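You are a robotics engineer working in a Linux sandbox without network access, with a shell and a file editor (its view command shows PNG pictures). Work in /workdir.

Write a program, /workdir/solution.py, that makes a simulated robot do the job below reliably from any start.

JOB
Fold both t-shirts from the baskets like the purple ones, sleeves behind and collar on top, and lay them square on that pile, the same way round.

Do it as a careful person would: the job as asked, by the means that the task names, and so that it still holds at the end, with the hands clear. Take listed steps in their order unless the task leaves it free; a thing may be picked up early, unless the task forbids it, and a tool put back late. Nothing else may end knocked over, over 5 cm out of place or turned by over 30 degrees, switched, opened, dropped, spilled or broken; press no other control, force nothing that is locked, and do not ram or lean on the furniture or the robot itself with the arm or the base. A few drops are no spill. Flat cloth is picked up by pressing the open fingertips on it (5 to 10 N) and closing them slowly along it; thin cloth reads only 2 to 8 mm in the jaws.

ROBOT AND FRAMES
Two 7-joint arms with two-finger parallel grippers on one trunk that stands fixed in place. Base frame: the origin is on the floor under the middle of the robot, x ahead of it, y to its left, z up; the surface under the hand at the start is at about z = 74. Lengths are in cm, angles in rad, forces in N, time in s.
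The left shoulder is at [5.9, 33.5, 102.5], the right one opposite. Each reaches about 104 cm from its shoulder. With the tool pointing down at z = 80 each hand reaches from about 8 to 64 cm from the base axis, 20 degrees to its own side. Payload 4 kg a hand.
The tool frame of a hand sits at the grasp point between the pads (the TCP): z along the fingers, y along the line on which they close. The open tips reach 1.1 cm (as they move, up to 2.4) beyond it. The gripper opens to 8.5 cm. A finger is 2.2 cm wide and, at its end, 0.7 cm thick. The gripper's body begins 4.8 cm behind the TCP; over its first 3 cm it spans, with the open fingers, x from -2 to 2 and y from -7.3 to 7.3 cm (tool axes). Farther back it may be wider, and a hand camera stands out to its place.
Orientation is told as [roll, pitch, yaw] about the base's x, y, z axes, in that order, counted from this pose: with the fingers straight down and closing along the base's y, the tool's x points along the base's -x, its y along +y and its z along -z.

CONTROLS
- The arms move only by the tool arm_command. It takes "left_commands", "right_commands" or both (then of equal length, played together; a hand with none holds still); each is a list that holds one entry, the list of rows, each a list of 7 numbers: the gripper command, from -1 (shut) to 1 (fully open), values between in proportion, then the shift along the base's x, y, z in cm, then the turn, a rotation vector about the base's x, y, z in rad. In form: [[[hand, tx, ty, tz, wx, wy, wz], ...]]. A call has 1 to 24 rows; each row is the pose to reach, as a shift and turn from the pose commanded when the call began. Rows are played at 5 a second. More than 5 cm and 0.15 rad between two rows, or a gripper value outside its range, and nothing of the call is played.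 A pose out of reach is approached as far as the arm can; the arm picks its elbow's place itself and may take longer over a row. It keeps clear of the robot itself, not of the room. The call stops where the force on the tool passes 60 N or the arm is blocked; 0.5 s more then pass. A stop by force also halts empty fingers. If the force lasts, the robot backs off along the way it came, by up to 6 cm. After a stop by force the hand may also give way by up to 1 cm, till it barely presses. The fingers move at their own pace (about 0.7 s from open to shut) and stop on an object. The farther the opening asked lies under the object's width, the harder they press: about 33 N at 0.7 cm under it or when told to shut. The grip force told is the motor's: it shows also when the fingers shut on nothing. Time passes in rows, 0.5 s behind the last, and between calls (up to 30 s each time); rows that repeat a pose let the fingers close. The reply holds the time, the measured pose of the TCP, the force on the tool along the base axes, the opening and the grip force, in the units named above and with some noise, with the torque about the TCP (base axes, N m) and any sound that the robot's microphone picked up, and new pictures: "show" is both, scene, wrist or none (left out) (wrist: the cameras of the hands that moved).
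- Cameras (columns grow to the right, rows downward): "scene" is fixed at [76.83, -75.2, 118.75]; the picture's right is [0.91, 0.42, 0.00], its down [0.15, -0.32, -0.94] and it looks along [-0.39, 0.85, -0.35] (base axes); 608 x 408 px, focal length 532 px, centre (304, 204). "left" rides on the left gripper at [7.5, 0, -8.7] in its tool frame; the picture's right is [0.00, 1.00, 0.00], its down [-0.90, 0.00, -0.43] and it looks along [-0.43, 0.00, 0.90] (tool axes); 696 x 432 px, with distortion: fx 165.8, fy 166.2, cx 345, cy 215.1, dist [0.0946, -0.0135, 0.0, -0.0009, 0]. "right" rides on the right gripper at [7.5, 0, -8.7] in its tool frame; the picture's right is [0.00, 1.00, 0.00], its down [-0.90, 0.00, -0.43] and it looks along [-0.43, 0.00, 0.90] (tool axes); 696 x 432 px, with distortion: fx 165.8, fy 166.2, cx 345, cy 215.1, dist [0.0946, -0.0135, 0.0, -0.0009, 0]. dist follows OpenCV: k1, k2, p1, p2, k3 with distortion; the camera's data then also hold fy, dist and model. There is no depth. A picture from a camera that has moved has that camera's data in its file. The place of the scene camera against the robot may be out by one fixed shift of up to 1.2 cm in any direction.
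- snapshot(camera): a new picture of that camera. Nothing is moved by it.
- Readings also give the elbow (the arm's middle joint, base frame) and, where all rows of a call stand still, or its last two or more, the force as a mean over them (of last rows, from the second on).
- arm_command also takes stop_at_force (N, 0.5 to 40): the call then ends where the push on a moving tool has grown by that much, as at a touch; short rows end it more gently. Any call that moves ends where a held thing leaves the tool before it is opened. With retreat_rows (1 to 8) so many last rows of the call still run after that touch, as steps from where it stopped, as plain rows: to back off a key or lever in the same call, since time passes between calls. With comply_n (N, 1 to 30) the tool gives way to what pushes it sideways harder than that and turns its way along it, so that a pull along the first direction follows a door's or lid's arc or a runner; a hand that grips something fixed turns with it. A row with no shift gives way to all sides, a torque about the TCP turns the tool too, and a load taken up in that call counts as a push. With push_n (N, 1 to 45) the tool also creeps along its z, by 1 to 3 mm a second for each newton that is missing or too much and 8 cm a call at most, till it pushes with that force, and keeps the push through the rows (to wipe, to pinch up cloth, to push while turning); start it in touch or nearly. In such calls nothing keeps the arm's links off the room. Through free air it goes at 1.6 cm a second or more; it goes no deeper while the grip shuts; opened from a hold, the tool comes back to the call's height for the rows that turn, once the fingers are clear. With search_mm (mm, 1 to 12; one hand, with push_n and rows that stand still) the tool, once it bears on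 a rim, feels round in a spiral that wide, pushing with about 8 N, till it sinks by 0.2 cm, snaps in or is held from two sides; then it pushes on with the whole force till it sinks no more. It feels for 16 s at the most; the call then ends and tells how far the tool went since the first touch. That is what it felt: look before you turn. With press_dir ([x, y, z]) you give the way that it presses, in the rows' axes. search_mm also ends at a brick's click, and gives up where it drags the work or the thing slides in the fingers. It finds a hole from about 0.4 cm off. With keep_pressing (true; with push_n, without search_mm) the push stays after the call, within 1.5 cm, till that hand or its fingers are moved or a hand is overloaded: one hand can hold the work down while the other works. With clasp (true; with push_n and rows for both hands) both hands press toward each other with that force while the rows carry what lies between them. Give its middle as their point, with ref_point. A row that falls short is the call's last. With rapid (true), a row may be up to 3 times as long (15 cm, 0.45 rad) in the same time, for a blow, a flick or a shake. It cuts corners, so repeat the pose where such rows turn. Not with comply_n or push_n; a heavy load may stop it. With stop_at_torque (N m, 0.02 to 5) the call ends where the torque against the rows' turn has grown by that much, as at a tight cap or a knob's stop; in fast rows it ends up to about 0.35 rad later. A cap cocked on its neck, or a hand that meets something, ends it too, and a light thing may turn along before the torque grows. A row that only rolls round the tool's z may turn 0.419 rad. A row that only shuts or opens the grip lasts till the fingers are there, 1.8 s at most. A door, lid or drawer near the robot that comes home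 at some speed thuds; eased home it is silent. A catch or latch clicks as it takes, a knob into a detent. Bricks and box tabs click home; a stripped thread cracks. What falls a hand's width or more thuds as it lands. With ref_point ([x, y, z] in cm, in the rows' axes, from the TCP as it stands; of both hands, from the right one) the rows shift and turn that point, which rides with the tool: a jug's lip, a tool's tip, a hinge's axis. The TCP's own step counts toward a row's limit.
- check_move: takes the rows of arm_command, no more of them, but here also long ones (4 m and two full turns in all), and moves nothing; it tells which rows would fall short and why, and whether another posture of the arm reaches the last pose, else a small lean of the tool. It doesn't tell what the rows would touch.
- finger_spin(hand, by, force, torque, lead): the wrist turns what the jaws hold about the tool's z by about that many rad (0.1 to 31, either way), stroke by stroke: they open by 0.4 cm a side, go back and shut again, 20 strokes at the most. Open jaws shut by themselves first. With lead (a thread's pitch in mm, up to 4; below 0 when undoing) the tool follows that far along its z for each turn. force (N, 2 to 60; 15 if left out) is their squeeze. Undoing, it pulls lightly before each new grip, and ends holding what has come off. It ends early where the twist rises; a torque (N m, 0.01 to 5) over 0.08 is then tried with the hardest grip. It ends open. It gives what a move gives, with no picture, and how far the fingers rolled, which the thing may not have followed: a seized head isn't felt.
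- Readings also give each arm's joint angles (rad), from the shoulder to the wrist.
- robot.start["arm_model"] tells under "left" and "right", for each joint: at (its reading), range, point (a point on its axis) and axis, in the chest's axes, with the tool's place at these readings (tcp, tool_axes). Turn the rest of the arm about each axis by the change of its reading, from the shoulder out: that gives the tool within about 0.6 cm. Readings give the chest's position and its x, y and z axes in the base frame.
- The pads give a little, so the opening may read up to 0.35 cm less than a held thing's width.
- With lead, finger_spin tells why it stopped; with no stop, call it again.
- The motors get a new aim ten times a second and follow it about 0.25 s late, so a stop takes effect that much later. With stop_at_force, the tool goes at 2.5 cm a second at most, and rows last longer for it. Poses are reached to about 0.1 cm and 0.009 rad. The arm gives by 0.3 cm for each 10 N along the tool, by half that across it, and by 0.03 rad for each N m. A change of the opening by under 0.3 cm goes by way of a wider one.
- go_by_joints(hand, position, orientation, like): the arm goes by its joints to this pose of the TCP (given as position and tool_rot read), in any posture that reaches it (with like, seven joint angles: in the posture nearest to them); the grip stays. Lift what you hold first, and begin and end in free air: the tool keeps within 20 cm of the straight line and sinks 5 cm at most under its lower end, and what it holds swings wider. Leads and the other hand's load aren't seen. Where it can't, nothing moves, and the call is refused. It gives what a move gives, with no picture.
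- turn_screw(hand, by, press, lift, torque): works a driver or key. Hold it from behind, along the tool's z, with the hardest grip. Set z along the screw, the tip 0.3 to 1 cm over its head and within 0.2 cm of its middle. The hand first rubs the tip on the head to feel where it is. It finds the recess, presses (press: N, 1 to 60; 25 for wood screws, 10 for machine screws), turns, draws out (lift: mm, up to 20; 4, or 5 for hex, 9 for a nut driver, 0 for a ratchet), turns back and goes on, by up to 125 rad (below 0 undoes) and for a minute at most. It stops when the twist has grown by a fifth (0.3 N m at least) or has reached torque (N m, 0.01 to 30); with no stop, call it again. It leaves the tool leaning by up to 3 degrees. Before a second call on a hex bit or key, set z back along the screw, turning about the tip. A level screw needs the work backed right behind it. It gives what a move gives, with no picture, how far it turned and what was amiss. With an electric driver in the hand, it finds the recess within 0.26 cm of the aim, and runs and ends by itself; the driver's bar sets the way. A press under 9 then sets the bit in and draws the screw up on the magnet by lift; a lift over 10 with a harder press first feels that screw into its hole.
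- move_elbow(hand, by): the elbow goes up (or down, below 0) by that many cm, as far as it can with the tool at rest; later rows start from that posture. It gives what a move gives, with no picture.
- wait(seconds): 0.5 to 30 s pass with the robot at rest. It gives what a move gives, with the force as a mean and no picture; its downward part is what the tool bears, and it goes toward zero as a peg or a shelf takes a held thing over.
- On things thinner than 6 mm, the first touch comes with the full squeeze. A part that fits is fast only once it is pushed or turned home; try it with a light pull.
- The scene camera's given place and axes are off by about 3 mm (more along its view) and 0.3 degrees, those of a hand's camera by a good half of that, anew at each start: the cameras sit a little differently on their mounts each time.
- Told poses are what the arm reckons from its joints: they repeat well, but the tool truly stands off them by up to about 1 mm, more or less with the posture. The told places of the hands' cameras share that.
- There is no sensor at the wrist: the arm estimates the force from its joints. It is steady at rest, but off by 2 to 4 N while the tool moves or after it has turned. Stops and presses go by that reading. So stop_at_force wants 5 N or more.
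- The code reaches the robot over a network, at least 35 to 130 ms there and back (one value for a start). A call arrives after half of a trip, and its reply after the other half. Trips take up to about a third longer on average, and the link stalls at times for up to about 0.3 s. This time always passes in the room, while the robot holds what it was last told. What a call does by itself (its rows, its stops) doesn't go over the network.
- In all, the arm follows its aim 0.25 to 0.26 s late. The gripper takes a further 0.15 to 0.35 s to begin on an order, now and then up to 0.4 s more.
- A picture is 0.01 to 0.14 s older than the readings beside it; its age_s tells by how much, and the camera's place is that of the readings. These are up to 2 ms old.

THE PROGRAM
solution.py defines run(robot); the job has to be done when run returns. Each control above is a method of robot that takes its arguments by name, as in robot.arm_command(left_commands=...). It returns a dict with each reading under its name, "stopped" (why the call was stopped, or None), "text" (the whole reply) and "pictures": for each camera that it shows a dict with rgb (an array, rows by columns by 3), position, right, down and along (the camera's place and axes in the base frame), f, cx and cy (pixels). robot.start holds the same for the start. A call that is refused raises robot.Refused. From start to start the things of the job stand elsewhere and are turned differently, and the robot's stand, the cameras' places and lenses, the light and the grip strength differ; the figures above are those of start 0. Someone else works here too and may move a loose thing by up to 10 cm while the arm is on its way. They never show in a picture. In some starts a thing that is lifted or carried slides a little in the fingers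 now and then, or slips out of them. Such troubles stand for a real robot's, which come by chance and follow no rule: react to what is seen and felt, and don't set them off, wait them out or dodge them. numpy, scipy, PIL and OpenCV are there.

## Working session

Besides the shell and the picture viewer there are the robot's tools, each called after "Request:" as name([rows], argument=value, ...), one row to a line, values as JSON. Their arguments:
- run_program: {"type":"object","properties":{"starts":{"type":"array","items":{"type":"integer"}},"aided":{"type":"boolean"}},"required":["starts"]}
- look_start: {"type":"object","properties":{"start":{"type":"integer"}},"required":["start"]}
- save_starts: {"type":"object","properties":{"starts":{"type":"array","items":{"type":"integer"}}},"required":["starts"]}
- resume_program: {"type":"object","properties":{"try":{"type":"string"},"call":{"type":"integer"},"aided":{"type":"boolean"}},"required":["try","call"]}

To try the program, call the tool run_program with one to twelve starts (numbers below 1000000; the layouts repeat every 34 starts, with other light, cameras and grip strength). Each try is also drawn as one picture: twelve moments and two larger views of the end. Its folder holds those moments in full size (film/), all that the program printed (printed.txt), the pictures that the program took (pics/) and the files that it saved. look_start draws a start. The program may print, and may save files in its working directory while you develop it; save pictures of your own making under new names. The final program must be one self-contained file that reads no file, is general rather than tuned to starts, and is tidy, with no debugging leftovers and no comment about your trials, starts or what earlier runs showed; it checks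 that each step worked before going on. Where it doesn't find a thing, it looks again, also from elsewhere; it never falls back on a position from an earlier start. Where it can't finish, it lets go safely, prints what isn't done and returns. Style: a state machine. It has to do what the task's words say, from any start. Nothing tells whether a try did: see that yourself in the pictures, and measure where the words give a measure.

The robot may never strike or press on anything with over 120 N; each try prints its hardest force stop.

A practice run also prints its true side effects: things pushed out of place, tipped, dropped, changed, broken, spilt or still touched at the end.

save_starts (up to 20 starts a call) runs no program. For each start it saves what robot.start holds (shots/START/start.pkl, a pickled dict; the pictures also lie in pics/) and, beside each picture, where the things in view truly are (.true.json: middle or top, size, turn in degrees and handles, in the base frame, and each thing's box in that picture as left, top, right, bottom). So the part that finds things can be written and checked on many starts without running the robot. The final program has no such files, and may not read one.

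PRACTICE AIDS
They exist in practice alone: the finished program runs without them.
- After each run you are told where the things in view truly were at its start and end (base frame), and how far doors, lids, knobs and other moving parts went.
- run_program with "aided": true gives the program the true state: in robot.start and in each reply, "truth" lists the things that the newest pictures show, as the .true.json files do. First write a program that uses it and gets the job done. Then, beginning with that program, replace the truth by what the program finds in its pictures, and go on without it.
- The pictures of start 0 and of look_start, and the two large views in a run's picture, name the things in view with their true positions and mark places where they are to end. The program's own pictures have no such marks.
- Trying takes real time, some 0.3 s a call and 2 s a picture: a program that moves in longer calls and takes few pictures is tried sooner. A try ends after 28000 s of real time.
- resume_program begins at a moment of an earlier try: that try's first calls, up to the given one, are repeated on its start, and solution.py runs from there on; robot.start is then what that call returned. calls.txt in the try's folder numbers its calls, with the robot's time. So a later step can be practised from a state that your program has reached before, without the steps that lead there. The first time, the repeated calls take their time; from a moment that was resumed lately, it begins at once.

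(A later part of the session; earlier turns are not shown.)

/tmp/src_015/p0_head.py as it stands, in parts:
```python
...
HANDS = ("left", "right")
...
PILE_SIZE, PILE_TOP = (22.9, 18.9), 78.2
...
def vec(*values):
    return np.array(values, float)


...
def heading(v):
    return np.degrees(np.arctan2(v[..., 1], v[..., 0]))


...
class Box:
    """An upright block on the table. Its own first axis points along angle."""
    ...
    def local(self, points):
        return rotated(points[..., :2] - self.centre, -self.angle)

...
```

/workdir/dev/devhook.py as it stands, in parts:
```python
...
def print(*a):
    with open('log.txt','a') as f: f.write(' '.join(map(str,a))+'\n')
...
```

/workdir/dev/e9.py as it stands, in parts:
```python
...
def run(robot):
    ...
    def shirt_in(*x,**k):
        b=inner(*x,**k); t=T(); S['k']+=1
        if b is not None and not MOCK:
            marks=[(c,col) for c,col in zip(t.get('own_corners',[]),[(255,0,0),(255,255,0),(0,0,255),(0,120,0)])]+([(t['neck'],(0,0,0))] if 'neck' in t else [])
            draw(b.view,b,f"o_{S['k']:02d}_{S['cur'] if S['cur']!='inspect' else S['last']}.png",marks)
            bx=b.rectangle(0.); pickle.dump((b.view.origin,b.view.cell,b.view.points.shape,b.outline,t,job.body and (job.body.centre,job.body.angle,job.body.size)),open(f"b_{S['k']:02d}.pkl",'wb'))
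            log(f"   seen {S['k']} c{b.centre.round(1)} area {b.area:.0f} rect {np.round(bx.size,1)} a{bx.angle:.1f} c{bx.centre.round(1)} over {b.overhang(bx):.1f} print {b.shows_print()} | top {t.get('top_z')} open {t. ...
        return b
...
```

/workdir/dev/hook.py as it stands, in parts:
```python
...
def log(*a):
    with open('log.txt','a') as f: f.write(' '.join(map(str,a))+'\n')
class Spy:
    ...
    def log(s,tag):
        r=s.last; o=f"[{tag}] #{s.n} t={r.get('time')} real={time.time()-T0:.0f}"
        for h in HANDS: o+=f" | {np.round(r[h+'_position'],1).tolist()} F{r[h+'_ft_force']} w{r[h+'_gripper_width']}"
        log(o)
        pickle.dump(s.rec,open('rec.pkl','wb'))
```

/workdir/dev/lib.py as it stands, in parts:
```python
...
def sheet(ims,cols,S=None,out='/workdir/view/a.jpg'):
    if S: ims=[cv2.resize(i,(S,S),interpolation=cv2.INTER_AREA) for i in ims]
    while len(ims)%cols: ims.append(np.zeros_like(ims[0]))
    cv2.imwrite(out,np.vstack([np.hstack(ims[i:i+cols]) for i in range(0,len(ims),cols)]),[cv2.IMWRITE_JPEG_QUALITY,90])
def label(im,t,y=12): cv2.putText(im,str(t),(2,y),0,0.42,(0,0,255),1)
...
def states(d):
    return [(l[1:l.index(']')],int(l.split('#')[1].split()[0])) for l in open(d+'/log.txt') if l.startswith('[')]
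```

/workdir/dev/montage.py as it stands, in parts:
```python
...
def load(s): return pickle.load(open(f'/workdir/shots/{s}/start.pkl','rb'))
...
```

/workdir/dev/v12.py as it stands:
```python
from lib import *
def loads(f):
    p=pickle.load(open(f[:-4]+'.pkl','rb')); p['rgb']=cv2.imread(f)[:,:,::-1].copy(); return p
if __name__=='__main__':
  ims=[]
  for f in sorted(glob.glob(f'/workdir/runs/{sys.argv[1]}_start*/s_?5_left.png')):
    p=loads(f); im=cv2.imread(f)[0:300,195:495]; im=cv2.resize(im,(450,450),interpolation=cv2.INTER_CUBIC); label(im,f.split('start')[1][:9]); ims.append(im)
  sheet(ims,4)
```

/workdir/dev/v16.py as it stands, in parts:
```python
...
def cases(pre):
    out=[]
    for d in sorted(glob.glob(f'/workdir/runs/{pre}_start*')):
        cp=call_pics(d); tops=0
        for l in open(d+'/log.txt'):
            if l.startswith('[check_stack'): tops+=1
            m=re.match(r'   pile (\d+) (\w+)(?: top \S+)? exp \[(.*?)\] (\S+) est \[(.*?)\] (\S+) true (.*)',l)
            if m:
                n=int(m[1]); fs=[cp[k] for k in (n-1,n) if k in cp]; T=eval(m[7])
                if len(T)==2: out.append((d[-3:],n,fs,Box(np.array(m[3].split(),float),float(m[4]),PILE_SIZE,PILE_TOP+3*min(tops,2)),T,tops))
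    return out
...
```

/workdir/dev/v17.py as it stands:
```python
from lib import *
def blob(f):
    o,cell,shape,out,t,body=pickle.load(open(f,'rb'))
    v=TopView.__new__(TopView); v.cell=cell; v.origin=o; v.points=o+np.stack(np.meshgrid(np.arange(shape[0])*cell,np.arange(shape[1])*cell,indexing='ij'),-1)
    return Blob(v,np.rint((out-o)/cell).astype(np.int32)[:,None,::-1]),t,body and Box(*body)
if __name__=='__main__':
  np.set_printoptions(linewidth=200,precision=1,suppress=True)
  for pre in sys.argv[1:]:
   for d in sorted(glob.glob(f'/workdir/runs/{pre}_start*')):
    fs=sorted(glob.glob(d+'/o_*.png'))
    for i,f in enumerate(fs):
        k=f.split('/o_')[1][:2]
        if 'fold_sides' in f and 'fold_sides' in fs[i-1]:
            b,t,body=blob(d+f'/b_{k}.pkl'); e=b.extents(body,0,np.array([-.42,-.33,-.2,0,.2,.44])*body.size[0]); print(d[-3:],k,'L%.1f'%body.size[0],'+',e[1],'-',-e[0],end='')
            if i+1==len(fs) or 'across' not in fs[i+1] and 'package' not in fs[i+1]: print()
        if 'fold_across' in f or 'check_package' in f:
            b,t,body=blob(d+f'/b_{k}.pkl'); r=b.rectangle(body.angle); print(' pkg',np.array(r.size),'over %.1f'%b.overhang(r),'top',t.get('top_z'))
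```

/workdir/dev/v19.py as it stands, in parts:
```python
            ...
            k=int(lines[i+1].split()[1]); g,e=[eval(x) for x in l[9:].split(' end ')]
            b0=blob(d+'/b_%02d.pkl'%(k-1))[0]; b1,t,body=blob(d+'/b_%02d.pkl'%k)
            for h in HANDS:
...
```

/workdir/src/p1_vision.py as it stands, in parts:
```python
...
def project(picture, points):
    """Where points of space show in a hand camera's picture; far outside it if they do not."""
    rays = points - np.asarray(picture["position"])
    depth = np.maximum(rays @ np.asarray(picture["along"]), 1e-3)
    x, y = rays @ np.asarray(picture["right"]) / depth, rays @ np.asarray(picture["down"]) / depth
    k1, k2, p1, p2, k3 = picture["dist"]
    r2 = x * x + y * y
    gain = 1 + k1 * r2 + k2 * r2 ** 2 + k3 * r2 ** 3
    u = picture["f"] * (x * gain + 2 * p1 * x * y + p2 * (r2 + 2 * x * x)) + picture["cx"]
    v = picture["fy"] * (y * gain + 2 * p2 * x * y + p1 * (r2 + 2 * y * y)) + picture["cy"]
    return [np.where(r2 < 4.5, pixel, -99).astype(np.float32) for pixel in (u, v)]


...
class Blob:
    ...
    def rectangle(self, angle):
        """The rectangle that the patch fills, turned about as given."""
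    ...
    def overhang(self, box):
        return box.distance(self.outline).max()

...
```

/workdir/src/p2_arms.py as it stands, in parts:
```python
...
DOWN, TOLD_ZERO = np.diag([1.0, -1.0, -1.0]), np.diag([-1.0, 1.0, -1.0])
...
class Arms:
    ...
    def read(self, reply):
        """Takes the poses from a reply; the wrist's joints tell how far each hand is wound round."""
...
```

```bash
cd /workdir/dev; cat > v21.py <<'E'
from v17 import *
from v12 import loads
np.set_printoptions(linewidth=200,precision=1,suppress=True); ims=[]
for d in sorted(glob.glob(f'/workdir/runs/{sys.argv[1]}_start*')):
    lines=open(d+'/log.txt').read().split('\n'); n=0
    for i,l in enumerate(lines):
        if l.startswith('   TRUTH'):
            n+=1; T=eval(l[9:l.index(' PILE')]); c,a,top=eval(l[l.index(' PILE')+6:]); sh=[t for t in T if 'purple' not in t['name']][0]; P=sorted([t for t in T if 'purple' in t['name']],key=lambda t:-t['centre'][2])
            B=Box(np.array(P[0]['centre'][:2]),P[0]['yaw']+90,PILE_SIZE); co=B.local(np.array(sh['corners'])); co=co[np.argsort(heading(co))]
            o=''
            if lines[i-1].startswith('   seen'):
                k=int(lines[i-1].split()[1]); b=blob(d+'/b_%02d.pkl'%k)[0]; r=b.rectangle(B.angle); L=B.local(b.outline); o='seen x %.1f %.1f y %.1f %.1f over %.1f a %.0f'%(L[:,0].min(),L[:,0].max(),L[:,1].min(),L[:,1].max(),b.overhang(r),r.angle-B.angle)
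                im=cv2.resize(cv2.imread(glob.glob(d+'/o_%02d*'%k)[0]),(230,230),interpolation=cv2.INTER_CUBIC); label(im,d[-3:]+sh['name'][:2]); 
                f=d+f'/s_{n}4_scene.png'; p=loads(f); rr=vec(*B.centre,79)-p['position']; z=rr@p['along']; u=p['cx']+p['f']*(rr@p['right'])/z; v=p['cy']+p['f']*(rr@p['down'])/z; R=int(p['f']*18/z)
                ims.append(np.hstack([im,cv2.resize(cv2.getRectSubPix(cv2.imread(f),(2*R,2*R),(float(u),float(v))),(230,230),interpolation=cv2.INTER_CUBIC)]))
            print(d[-3:],sh['name'][:2],'est-top',B.local(np.array(c)),'%.0f'%(a-B.angle),'bot',B.local(np.array(P[-1]['centre'])),'c',co.ravel(),'hem',B.local(np.array(sh['own_corners'][:2])).ravel(),'neck',B.local(np.array(sh['neck'])),sh['neck'][2],'top',sh['top_z'],o)
sheet(ims,4)
E
python3 v21.py 017
```

```text
476 ye est-top [0.  0.2] -0 bot [1.2 0.5] c [ -9.9  -8.8   9.8 -10.5  10.5   8.6 -10.3   8.9] hem [ 7.3  6.3  9.6 -8.1] neck [11.  -2.3] 78.3 top 81.8 seen x -10.9 11.7 y -10.7 11.6 over 1.2 a -2
478 ye est-top [-0.3  0.2] -0 bot [1.3 0.7] c [ -9.9  -8.6  10.2 -10.    9.9   9.5 -10.7   8.4] hem [ 7.7  4.8  7.2 -5.8] neck [11.   0.8] 78.3 top 82.6 seen x -11.5 11.7 y -10.1 10.2 over 0.9 a -0
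480 ye est-top [0.3 0.5] -1 bot [1.1 0.4] c [-9.1 -8.1 11.5 -9.6 11.2  8.6 -9.4  9.4] hem [ 9.2  6.2 10.8 -6. ] neck [11.8 -0.7] 78.0 top 81.4 seen x -10.3 12.7 y -9.9 10.9 over 1.5 a -2Traceback (most recent call last):
  File "/workdir/dev/v21.py", line 14, in <module>
    f=d+f'/s_{n}4_scene.png'; p=loads(f); rr=vec(*B.centre,79)-p['position']; z=rr@p['along']; u=p['cx']+p['f']*(rr@p['right'])/z; v=p['cy']+p['f']*(rr@p['down'])/z; R=int(p['f']*18/z)
                                ~~~~~^^^
  File "/workdir/dev/v12.py", line 3, in loads
    p=pickle.load(open(f[:-4]+'.pkl','rb')); p['rgb']=cv2.imread(f)[:,:,::-1].copy(); return p
                  ~~~~^^^^^^^^^^^^^^^^^^^^
FileNotFoundError: [Errno 2] No such file or directory: '/workdir/runs/017_start480/s_24_scene.pkl'
```

View /workdir/view/a.jpg

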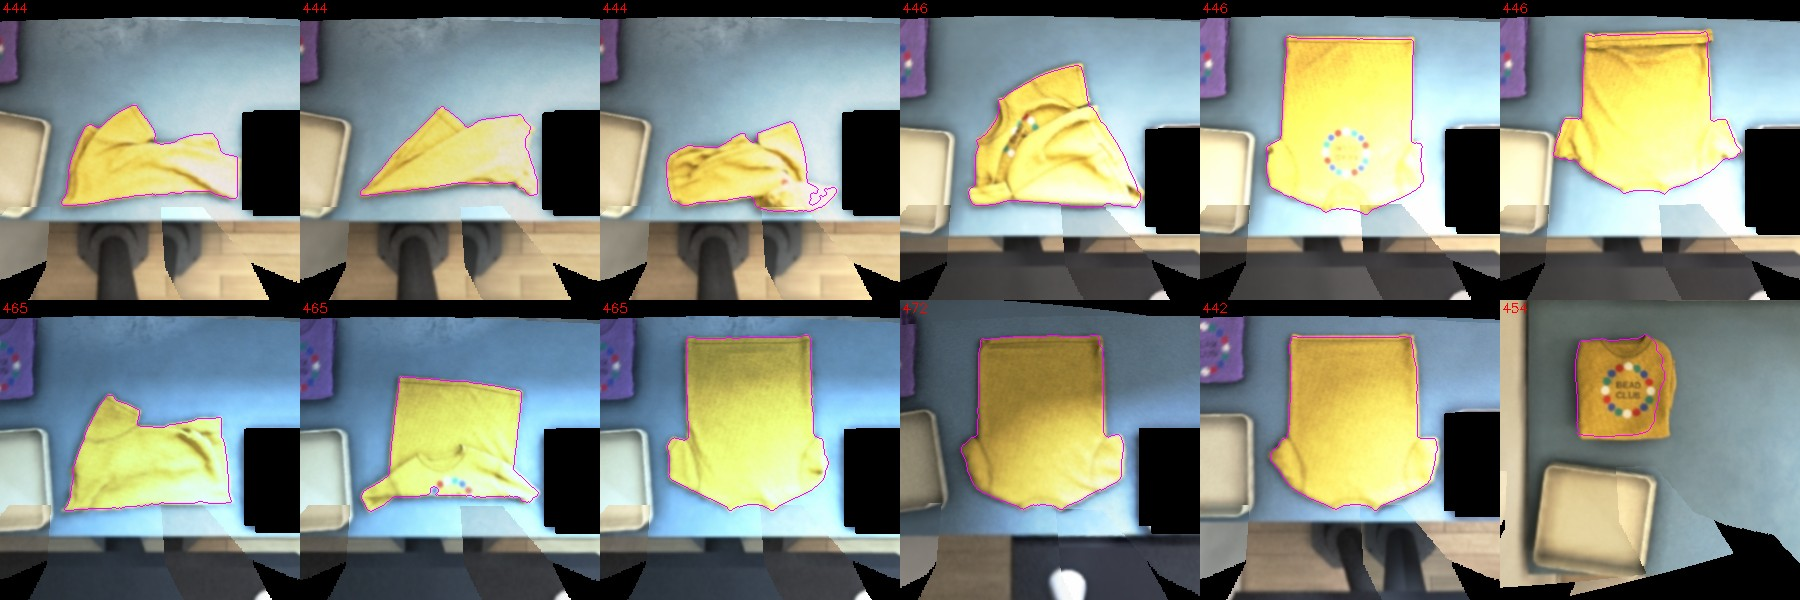

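```bash
cd /workdir/dev; sed -i "s|f=d+f'/s_{n}4_scene.png'; p=loads(f)|f=sorted(glob.glob(d+'/s_*4_scene.png'))[n-1]; p=loads(f)|" v21.py; python3 v21.py 017 | tail -n +4
```

```text
480 or est-top [0.2 0.6] -2 bot [1.1 0.4] c [-10.8  -7.2  10.5  -9.5  11.   11.1  -9.8  10.3] hem [ 6.5 10.1  4.  -7.8] neck [11.4  0.2] 78.5 top 84.1 seen x -11.4 10.6 y -9.5 12.5 over 0.7 a -0
483 ye est-top [-1.1  0.4] -1 bot [0.9 0.6] c [-11.6  -8.6   5.9 -11.9   9.9  10.7 -10.7   9.8] hem [  7.6   7.6   6.2 -11. ] neck [11.3 -0.2] 78.3 top 81.7 seen x -12.5 12.2 y -11.7 11.1 over 1.5 a 1
485 ye est-top [0.3 0.6] -0 bot [1.2 0.5] c [-9.9 -8.4  9.7 -9.4 11.2  9.9 -9.8  8.6] hem [ 8.9  9.6  8.2 -6.4] neck [11.8 -1. ] 77.9 top 81.9 seen x -10.8 12.2 y -9.8 11.9 over 1.0 a 1
485 or est-top [0.3 0.9] -2 bot [1.2 0.5] c [-10.1  -8.3  12.7  -9.   11.8   9.9 -11.4  10. ] hem [  3.   10.6   6.2 -10.5] neck [12.3  0.4] 77.6 top 84.2 seen x -11.9 11.2 y -10.1 11.9 over 1.0 a 0
488 ye est-top [-0.1  0.1] -1 bot [1.  0.3] c [-10.4  -8.6  11.2  -9.8  11.    9.  -11.1   8.9] hem [ 6.8  5.5  8.1 -6.1] neck [12.  -0.9] 77.5 top 81.5 seen x -11.4 11.8 y -10.6 10.0 over 1.3 a -2
488 or est-top [0.1 0.4] -1 bot [1.3 0.3] c [-10.6  -8.5  10.6  -9.2  11.4   9.6 -10.5   9.5] hem [ 5.5  6.3  5.6 -9.2] neck [11.5 -0.3] 78.5 top 84.5 seen x -11.1 10.4 y -10.9 10.5 over 0.8 a -2
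492 ye est-top [-0.3  0.2] 0 bot [1.2 0.3] c [-10.6  -8.6  10.4  -9.   10.2  10.  -10.7   8.5] hem [ 7.2  4.5  7.6 -8.8] neck [11.2 -1. ] 78.3 top 82.0 seen x -11.6 11.8 y -10.4 10.3 over 0.7 a -1
501 ye est-top [-0.2  0.4] -2 bot [1.1 0.4] c [ -9.8  -8.2   9.5 -11.3  10.8  10.3  -9.2   9.6] hem [ 9.6  6.3  9.2 -6.4] neck [11.1 -0.7] 78.3 top 81.8 seen x -11.4 11.8 y -11.4 10.9 over 0.9 a -4
506 ye est-top [0.3 0.3] -1 bot [ 1.  -0.1] c [-9.9 -7.8 11.6 -8.6 11.9  8.7 -9.6  8.3] hem [ 8.6  3.2  9.5 -9.1] neck [12.   0.1] 77.2 top 81.9 seen x -10.3 12.7 y -10.8 10.2 over 1.1 a -3
508 ye est-top [-0.3  0. ] 0 bot [1.2 0.2] c [-11.2  -8.3  10.  -10.6  10.1   9.8 -10.4   8.8] hem [ 7.5  9.8  6.2 -7. ] neck [11. -2.] 78.3 top 81.9 seen x -11.8 11.6 y -10.7 11.4 over 0.9 a -1
```

View /workdir/view/a.jpg

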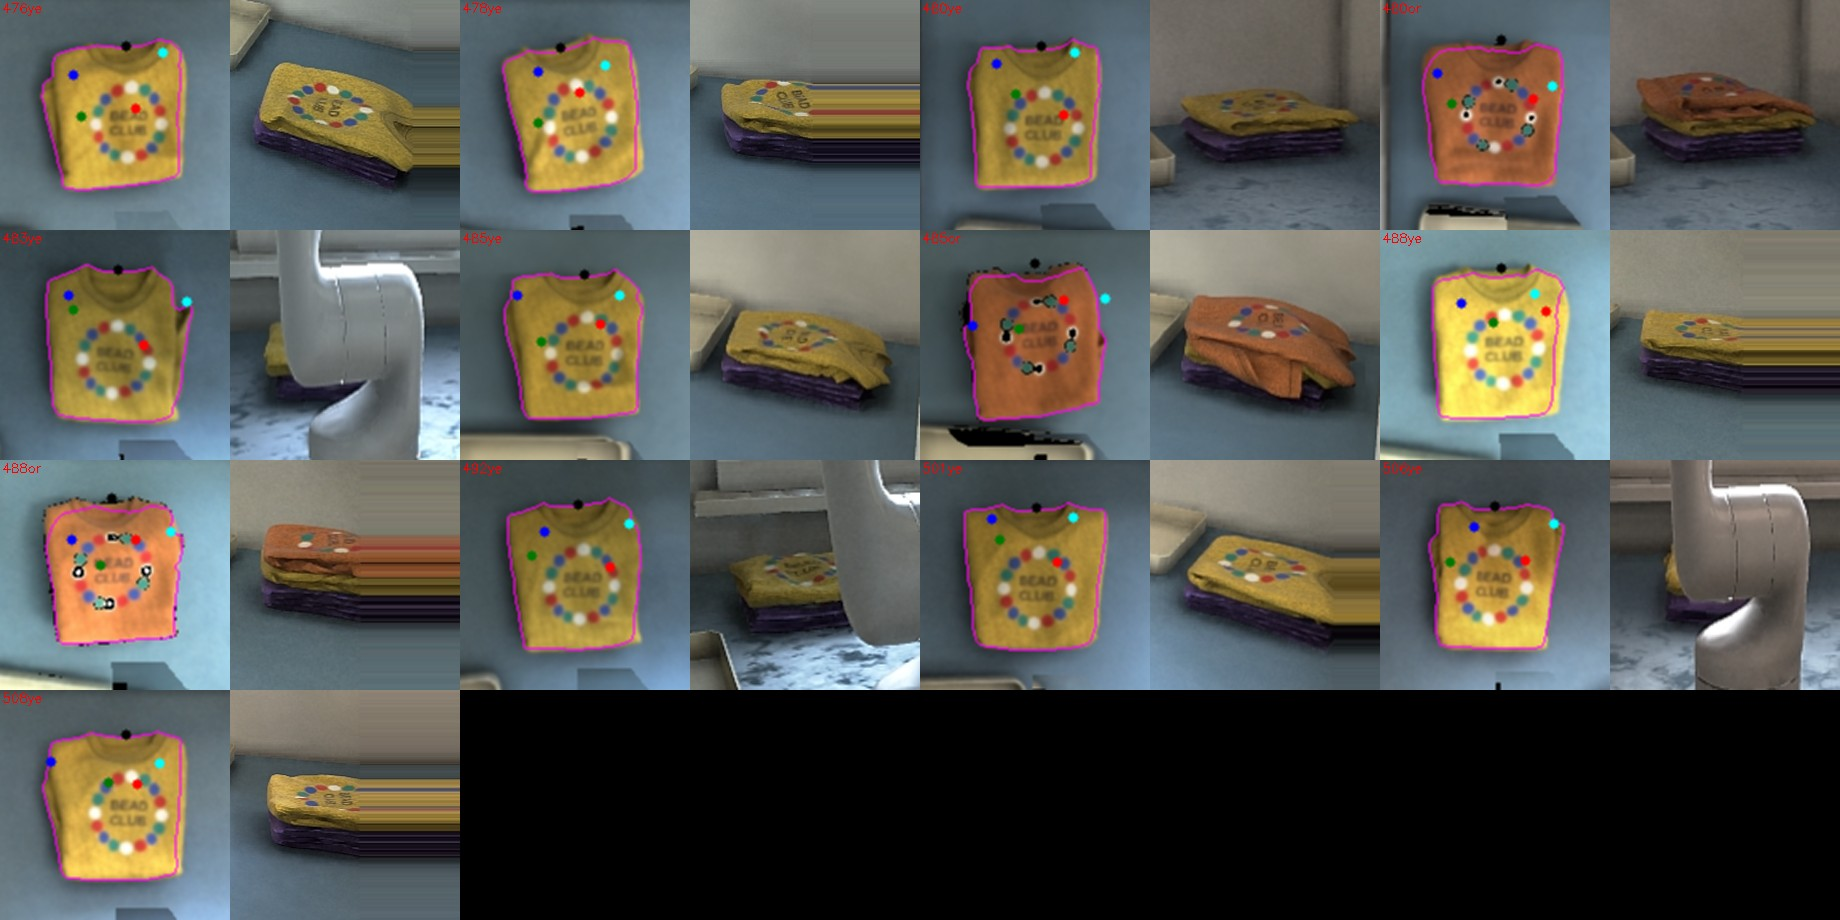

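```bash
cd /workdir/dev; cat > t6.py <<'E'
from lib import *
np.set_printoptions(linewidth=220,precision=1,suppress=True)
for d in sorted(glob.glob(f'/workdir/runs/{sys.argv[1]}_start*')):
    st=dict(states(d)[::-1]); 
    if 'check_stack' not in st: continue
    rec=pickle.load(open(d+'/rec.pkl','rb')); print(d[-3:]); last=None; prev=None
    for n,k,kw,r in rec:
        if 'left_position' in r and k!='snapshot': last=r
        if k=='snapshot' and st['stack']<n<=st['check_stack'] and kw['camera']=='scene':
            t=[x for x in r.get('truth',[]) if 'yellow' in x['name']]
            if t:
                tip=np.mean([np.array(last[h+'_position'])+2.4*(Rotation.from_euler('xyz',last[h+'_tool_rot']).as_matrix()@TOLD_ZERO)[:,2] for h in HANDS],0); t=t[0]
                print('  ',n,'tip',tip,'hem',(np.array(t['own_corners'][:2])-tip).ravel(),'slv',(np.array(t['own_corners'][2:])-tip).ravel(),'neck',np.array(t['neck'])-tip)
E
python3 t6.py 016
```

```text
442
   101 tip [56.3 13.5 92.1] hem [ -3.8   5.9 -17.5  -3.3  -8.4 -16.4] slv [ -0.7  -7.5 -11.   -1.5   4.7  -8.3] neck [ -4.5  -0.1 -17.9]
   103 tip [ 94.1  26.7 102.2] hem [  0.1   6.6 -18.6   2.2  -7.8 -18.1] slv [  1.6  -8.2 -12.   -0.    4.7  -8.7] neck [  3.5  -0.5 -20. ]
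   106 tip [84.2 26.  88.7] hem [  9.4   7.5 -10.4  10.9  -6.  -10.2] slv [ 5.9 -6.5 -8.2  3.4  4.9 -7.8] neck [ 12.8   0.5 -14.1]
   108 tip [75.7 25.2 80.2] hem [16.3  8.5 -0.9 16.6 -4.5 -1. ] slv [11.5 -5.9 -0.8  7.8  5.2 -1.2] neck [20.3  2.3 -2.1]
450
   108 tip [61.5 25.1 92.2] hem [ -5.    3.9 -17.7  -3.9  -5.8 -16.8] slv [ -0.7  -4.   -9.9  -0.    6.6 -11.9] neck [ -5.    1.3 -18. ]
   110 tip [ 99.8  18.9 102.6] hem [ -1.5   8.5 -20.    2.1  -6.9 -18. ] slv [  1.   -4.4 -10.9   1.    7.9 -12.9] neck [  4.2   2.1 -20.1]
   113 tip [89.7 18.  88.9] hem [ 10.8  10.1 -12.2  11.5  -5.9 -11.1] slv [ 6.  -3.9 -8.8  7.6  8.5 -8.6] neck [ 13.5   3.1 -14.5]
   115 tip [81.  17.4 80.2] hem [18.  11.3 -1.  17.4 -6.4 -1.4] slv [11.2 -3.4 -0.8 12.2  8.6 -0.2] neck [20.9  3.2 -2.4]
451
   87 tip [57.3 -5.  92.3] hem [ -3.8   9.4 -16.2  -4.6  -7.6 -16.2] slv [ -0.7  -6.1 -12.4  -1.9   6.1 -10.7] neck [ -5.3   0.5 -18.1]
   89 tip [ 93.9  29.9 102.5] hem [ -1.1  10.4 -16.7  -0.4 -10.7 -17.9] slv [ -0.6  -7.7 -14.5  -0.7   6.1 -12.9] neck [  2.7   0.  -21. ]
   92 tip [83.8 29.7 88.8] hem [  4.7  10.9 -14.5   8.6  -9.6 -12.1] slv [  7.2  -7.8 -10.    4.9   5.4 -10.3] neck [ 14.5   0.3 -14.6]
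   94 tip [75.2 29.8 80.2] hem [13.9 11.2 -6.  15.5 -9.8 -4.2] slv [14.1 -7.8 -1.5 12.6  5.2 -1.3] neck [21.4  1.2 -2.8]
454
   97 tip [47.5 13.3 92.5] hem [ -2.    6.3 -16.3  -4.   -5.2 -16.6] slv [ -1.5  -2.1 -12.2  -0.9   4.8 -10.6] neck [ -5.2   0.8 -18.3]
   99 tip [ 84.8  43.7 103.4] hem [ -0.3   7.8 -17.5   1.3  -9.6 -17.5] slv [  0.1  -2.  -13.9   0.1   4.7 -11. ] neck [  3.3  -0.9 -20.4]
   102 tip [74.4 43.4 89.3] hem [  8.6   8.3 -10.5  10.4 -10.3 -12.2] slv [  6.   -1.1 -10.1   3.9   4.8  -9.8] neck [ 13.1  -0.3 -14.8]
   104 tip [65.4 43.2 80.2] hem [ 15.7   8.8  -1.2  17.2 -10.3  -1.6] slv [13.5 -0.8 -1.4 10.9  4.9 -0.7] neck [21.4  0.8 -2.8]
465
   122 tip [45.6 -2.6 92.7] hem [ -4.1   7.5 -16.4  -3.3  -4.6 -17.5] slv [ -1.4  -9.5  -9.2  -2.1   3.9 -13.7] neck [ -4.7  -1.4 -18.5]
   124 tip [ 78.9  34.8 102.4] hem [  0.2   8.3 -17.7  -0.6  -5.1 -18. ] slv [  0.7  -9.9 -10.4  -0.2   3.  -14.8] neck [  3.3  -1.5 -20.8]
   127 tip [68.8 34.8 88.8] hem [  9.1   9.3 -11.1   9.6  -4.2 -10.1] slv [  5.1 -10.2  -8.    6.5   3.2 -10. ] neck [ 13.4  -1.4 -14.4]
   129 tip [60.1 34.9 80.2] hem [16.4  9.3 -1.7 15.2 -4.6 -0.2] slv [ 11.1 -10.5  -1.   13.2   3.   -1.4] neck [21.1 -1.7 -2.3]
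469
   104 tip [65.2 -5.7 92.3] hem [ -2.7   7.9 -14.6  -3.   -6.6 -15. ] slv [ -1.4  -5.3 -12.7  -1.6   5.3 -11.6] neck [ -8.5   0.6 -18.1]
   106 tip [100.7  17.5 104.9] hem [ -1.1   8.3 -15.2  -0.3  -7.9 -15.7] slv [  0.7  -6.7 -15.2  -0.8   5.4 -12.8] neck [  2.9  -0.5 -22.6]
   109 tip [89.4 16.6 90.2] hem [  4.2   8.3 -10.8   5.6  -7.5 -11.9] slv [  6.6  -5.6 -11.4   3.6   5.6 -11.5] neck [ 14.6   0.5 -16. ]
   111 tip [79.5 15.9 80.1] hem [11.7 10.4 -2.5 14.1 -6.9 -1.7] slv [14.6 -4.5 -1.3 11.7  6.  -1.4] neck [22.6  1.9 -3.7]
472
   113 tip [41.1 37.9 92.6] hem [ -4.7   5.9 -17.3  -4.7  -7.7 -16.1] slv [ -2.   -4.8 -13.1  -0.1   4.5 -11.8] neck [ -6.    0.4 -18.4]
   115 tip [ 74.8  34.  103.4] hem [ -1.2   6.7 -18.7  -1.1  -8.3 -17. ] slv [  0.1  -4.  -13.4   1.    6.9 -13.4] neck [  4.4   0.5 -21.8]
   118 tip [64.3 33.1 89.3] hem [  8.8   7.5 -11.    5.9  -7.5 -10.8] slv [  4.2  -3.  -10.7   7.9   7.4  -9.2] neck [ 13.8   0.8 -15.1]
   120 tip [55.1 32.4 80.1] hem [16.   8.2 -1.6 14.  -7.2 -1.1] slv [12.8 -2.5 -1.4 13.3  7.6 -0.5] neck [21.6  1.2 -2.5]
```

```bash
cd /workdir; ls; ls dev; wc -l src/*; cat src/p0_head.py
```

```text
__pycache__
dev
pics
runs
shots
solution.py
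src
start0
view
base.py
brief.sh
cam.py
core.py
devhook.py
e1.py
e2.py
e3.py
e4.py
e5.py
e6.py
e7.py
e8.py
e9.py
ed.py
ed1.py
ed2.py
exp.py
hook.py
ikdata.pkl
k1.py
k2.py
k3.py
lay.py
lay2.pkl
layouts.pkl
lib.py
mk.sh
mock.py
mockall.sh
mont.py
montage.py
seq.py
stages.py
t1.py
t2.py
t3.py
t4.py
t5.py
t6.py
tr.py
v1.py
v10.py
v11.py
v12.py
v13.py
v14.py
v15.py
v16.py
v17.py
v18.py
v19.py
v2.py
v20.py
v21.py
v3.py
v4.py
v5.py
v6.py
v7.py
v8.py
v9.py
x1.py
x2.py
   91 src/p0_head.py
  315 src/p1_vision.py
  306 src/p2_arms.py
  625 src/p3_job.py
 1337 total
"""Folds the two t-shirts from the baskets and lays them on the purple pile.

Each shirt is drawn out of its basket, spread face down between the baskets with its collar toward
the robot, folded in from both sides and once across, and turned over onto the pile with both hands.
The right-hand basket is slid aside for room, and the pile is slid within reach of both hands; both
are put back. Lengths are in cm and angles in degrees, in the robot's base frame.
"""
from dataclasses import dataclass, replace
from itertools import permutations

import cv2
import numpy as np
from scipy.spatial.transform import Rotation

HANDS = ("left", "right")
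SIDE = {"left": 1.0, "right": -1.0}
OTHER = {"left": "right", "right": "left"}

TABLE, TABLE_DEPTH = 74.0, 70.0
BASKET_SIZE, BASKET_TOP = (23.5, 28.0), 78.0
PILE_SIZE, PILE_TOP = (22.9, 18.9), 78.2
SHIRT_WIDTH, SHIRT_LENGTH, FOLDED_HEIGHT = 31.5, 43.0, 3.0


class Trouble(Exception):
    """A step did not go as it should have."""


# ---------------------------------------------------------------- plane geometry

def vec(*values):
    return np.array(values, float)


def length(v):
    return np.linalg.norm(v, axis=-1)


def unit(v):
    return v / np.maximum(length(v), 1e-9)[..., None]


def heading(v):
    return np.degrees(np.arctan2(v[..., 1], v[..., 0]))


def towards(angle):
    return np.stack([np.cos(np.radians(angle)), np.sin(np.radians(angle))], -1)


def wrap(angle, period=360.0):
    return (angle + period / 2) % period - period / 2


def rotated(points, angle):
    return points[..., :1] * towards(angle) + points[..., 1:2] * towards(angle + 90)


def combinations(*axes):
    return np.stack(np.meshgrid(*axes, indexing="ij"), -1).reshape(-1, len(axes)).astype(float)


@dataclass(frozen=True)
class Box:
    """An upright block on the table. Its own first axis points along angle."""
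    centre: np.ndarray
    angle: float = 0.0
    size: tuple = (0.0, 0.0)
    top: float = TABLE

    def local(self, points):
        return rotated(points[..., :2] - self.centre, -self.angle)

    def point(self, along, across):
        return self.centre + rotated(vec(along, across), self.angle)

    def corners(self):
        return self.centre + rotated(combinations((-0.5, 0.5), (-0.5, 0.5)) * self.size, self.angle)

    def distance(self, points):
        """How far points of the plane or of space lie outside the block; below zero inside it."""
        beyond = np.abs(self.local(points)) - np.divide(self.size, 2)
        beyond = np.concatenate([beyond, points[..., 2:] - self.top], -1)
        return length(np.maximum(beyond, 0)) + np.minimum(beyond.max(-1), 0)

    def walls(self):
        (long, wide), thickness = self.size, 0.6
        ends = [(self.point(side * (long - thickness) / 2, 0), (thickness, wide)) for side in (-1, 1)]
        flanks = [(self.point(0, side * (wide - thickness) / 2), (long, thickness)) for side in (-1, 1)]
        return [replace(self, centre=centre, size=size) for centre, size in ends + flanks]
```

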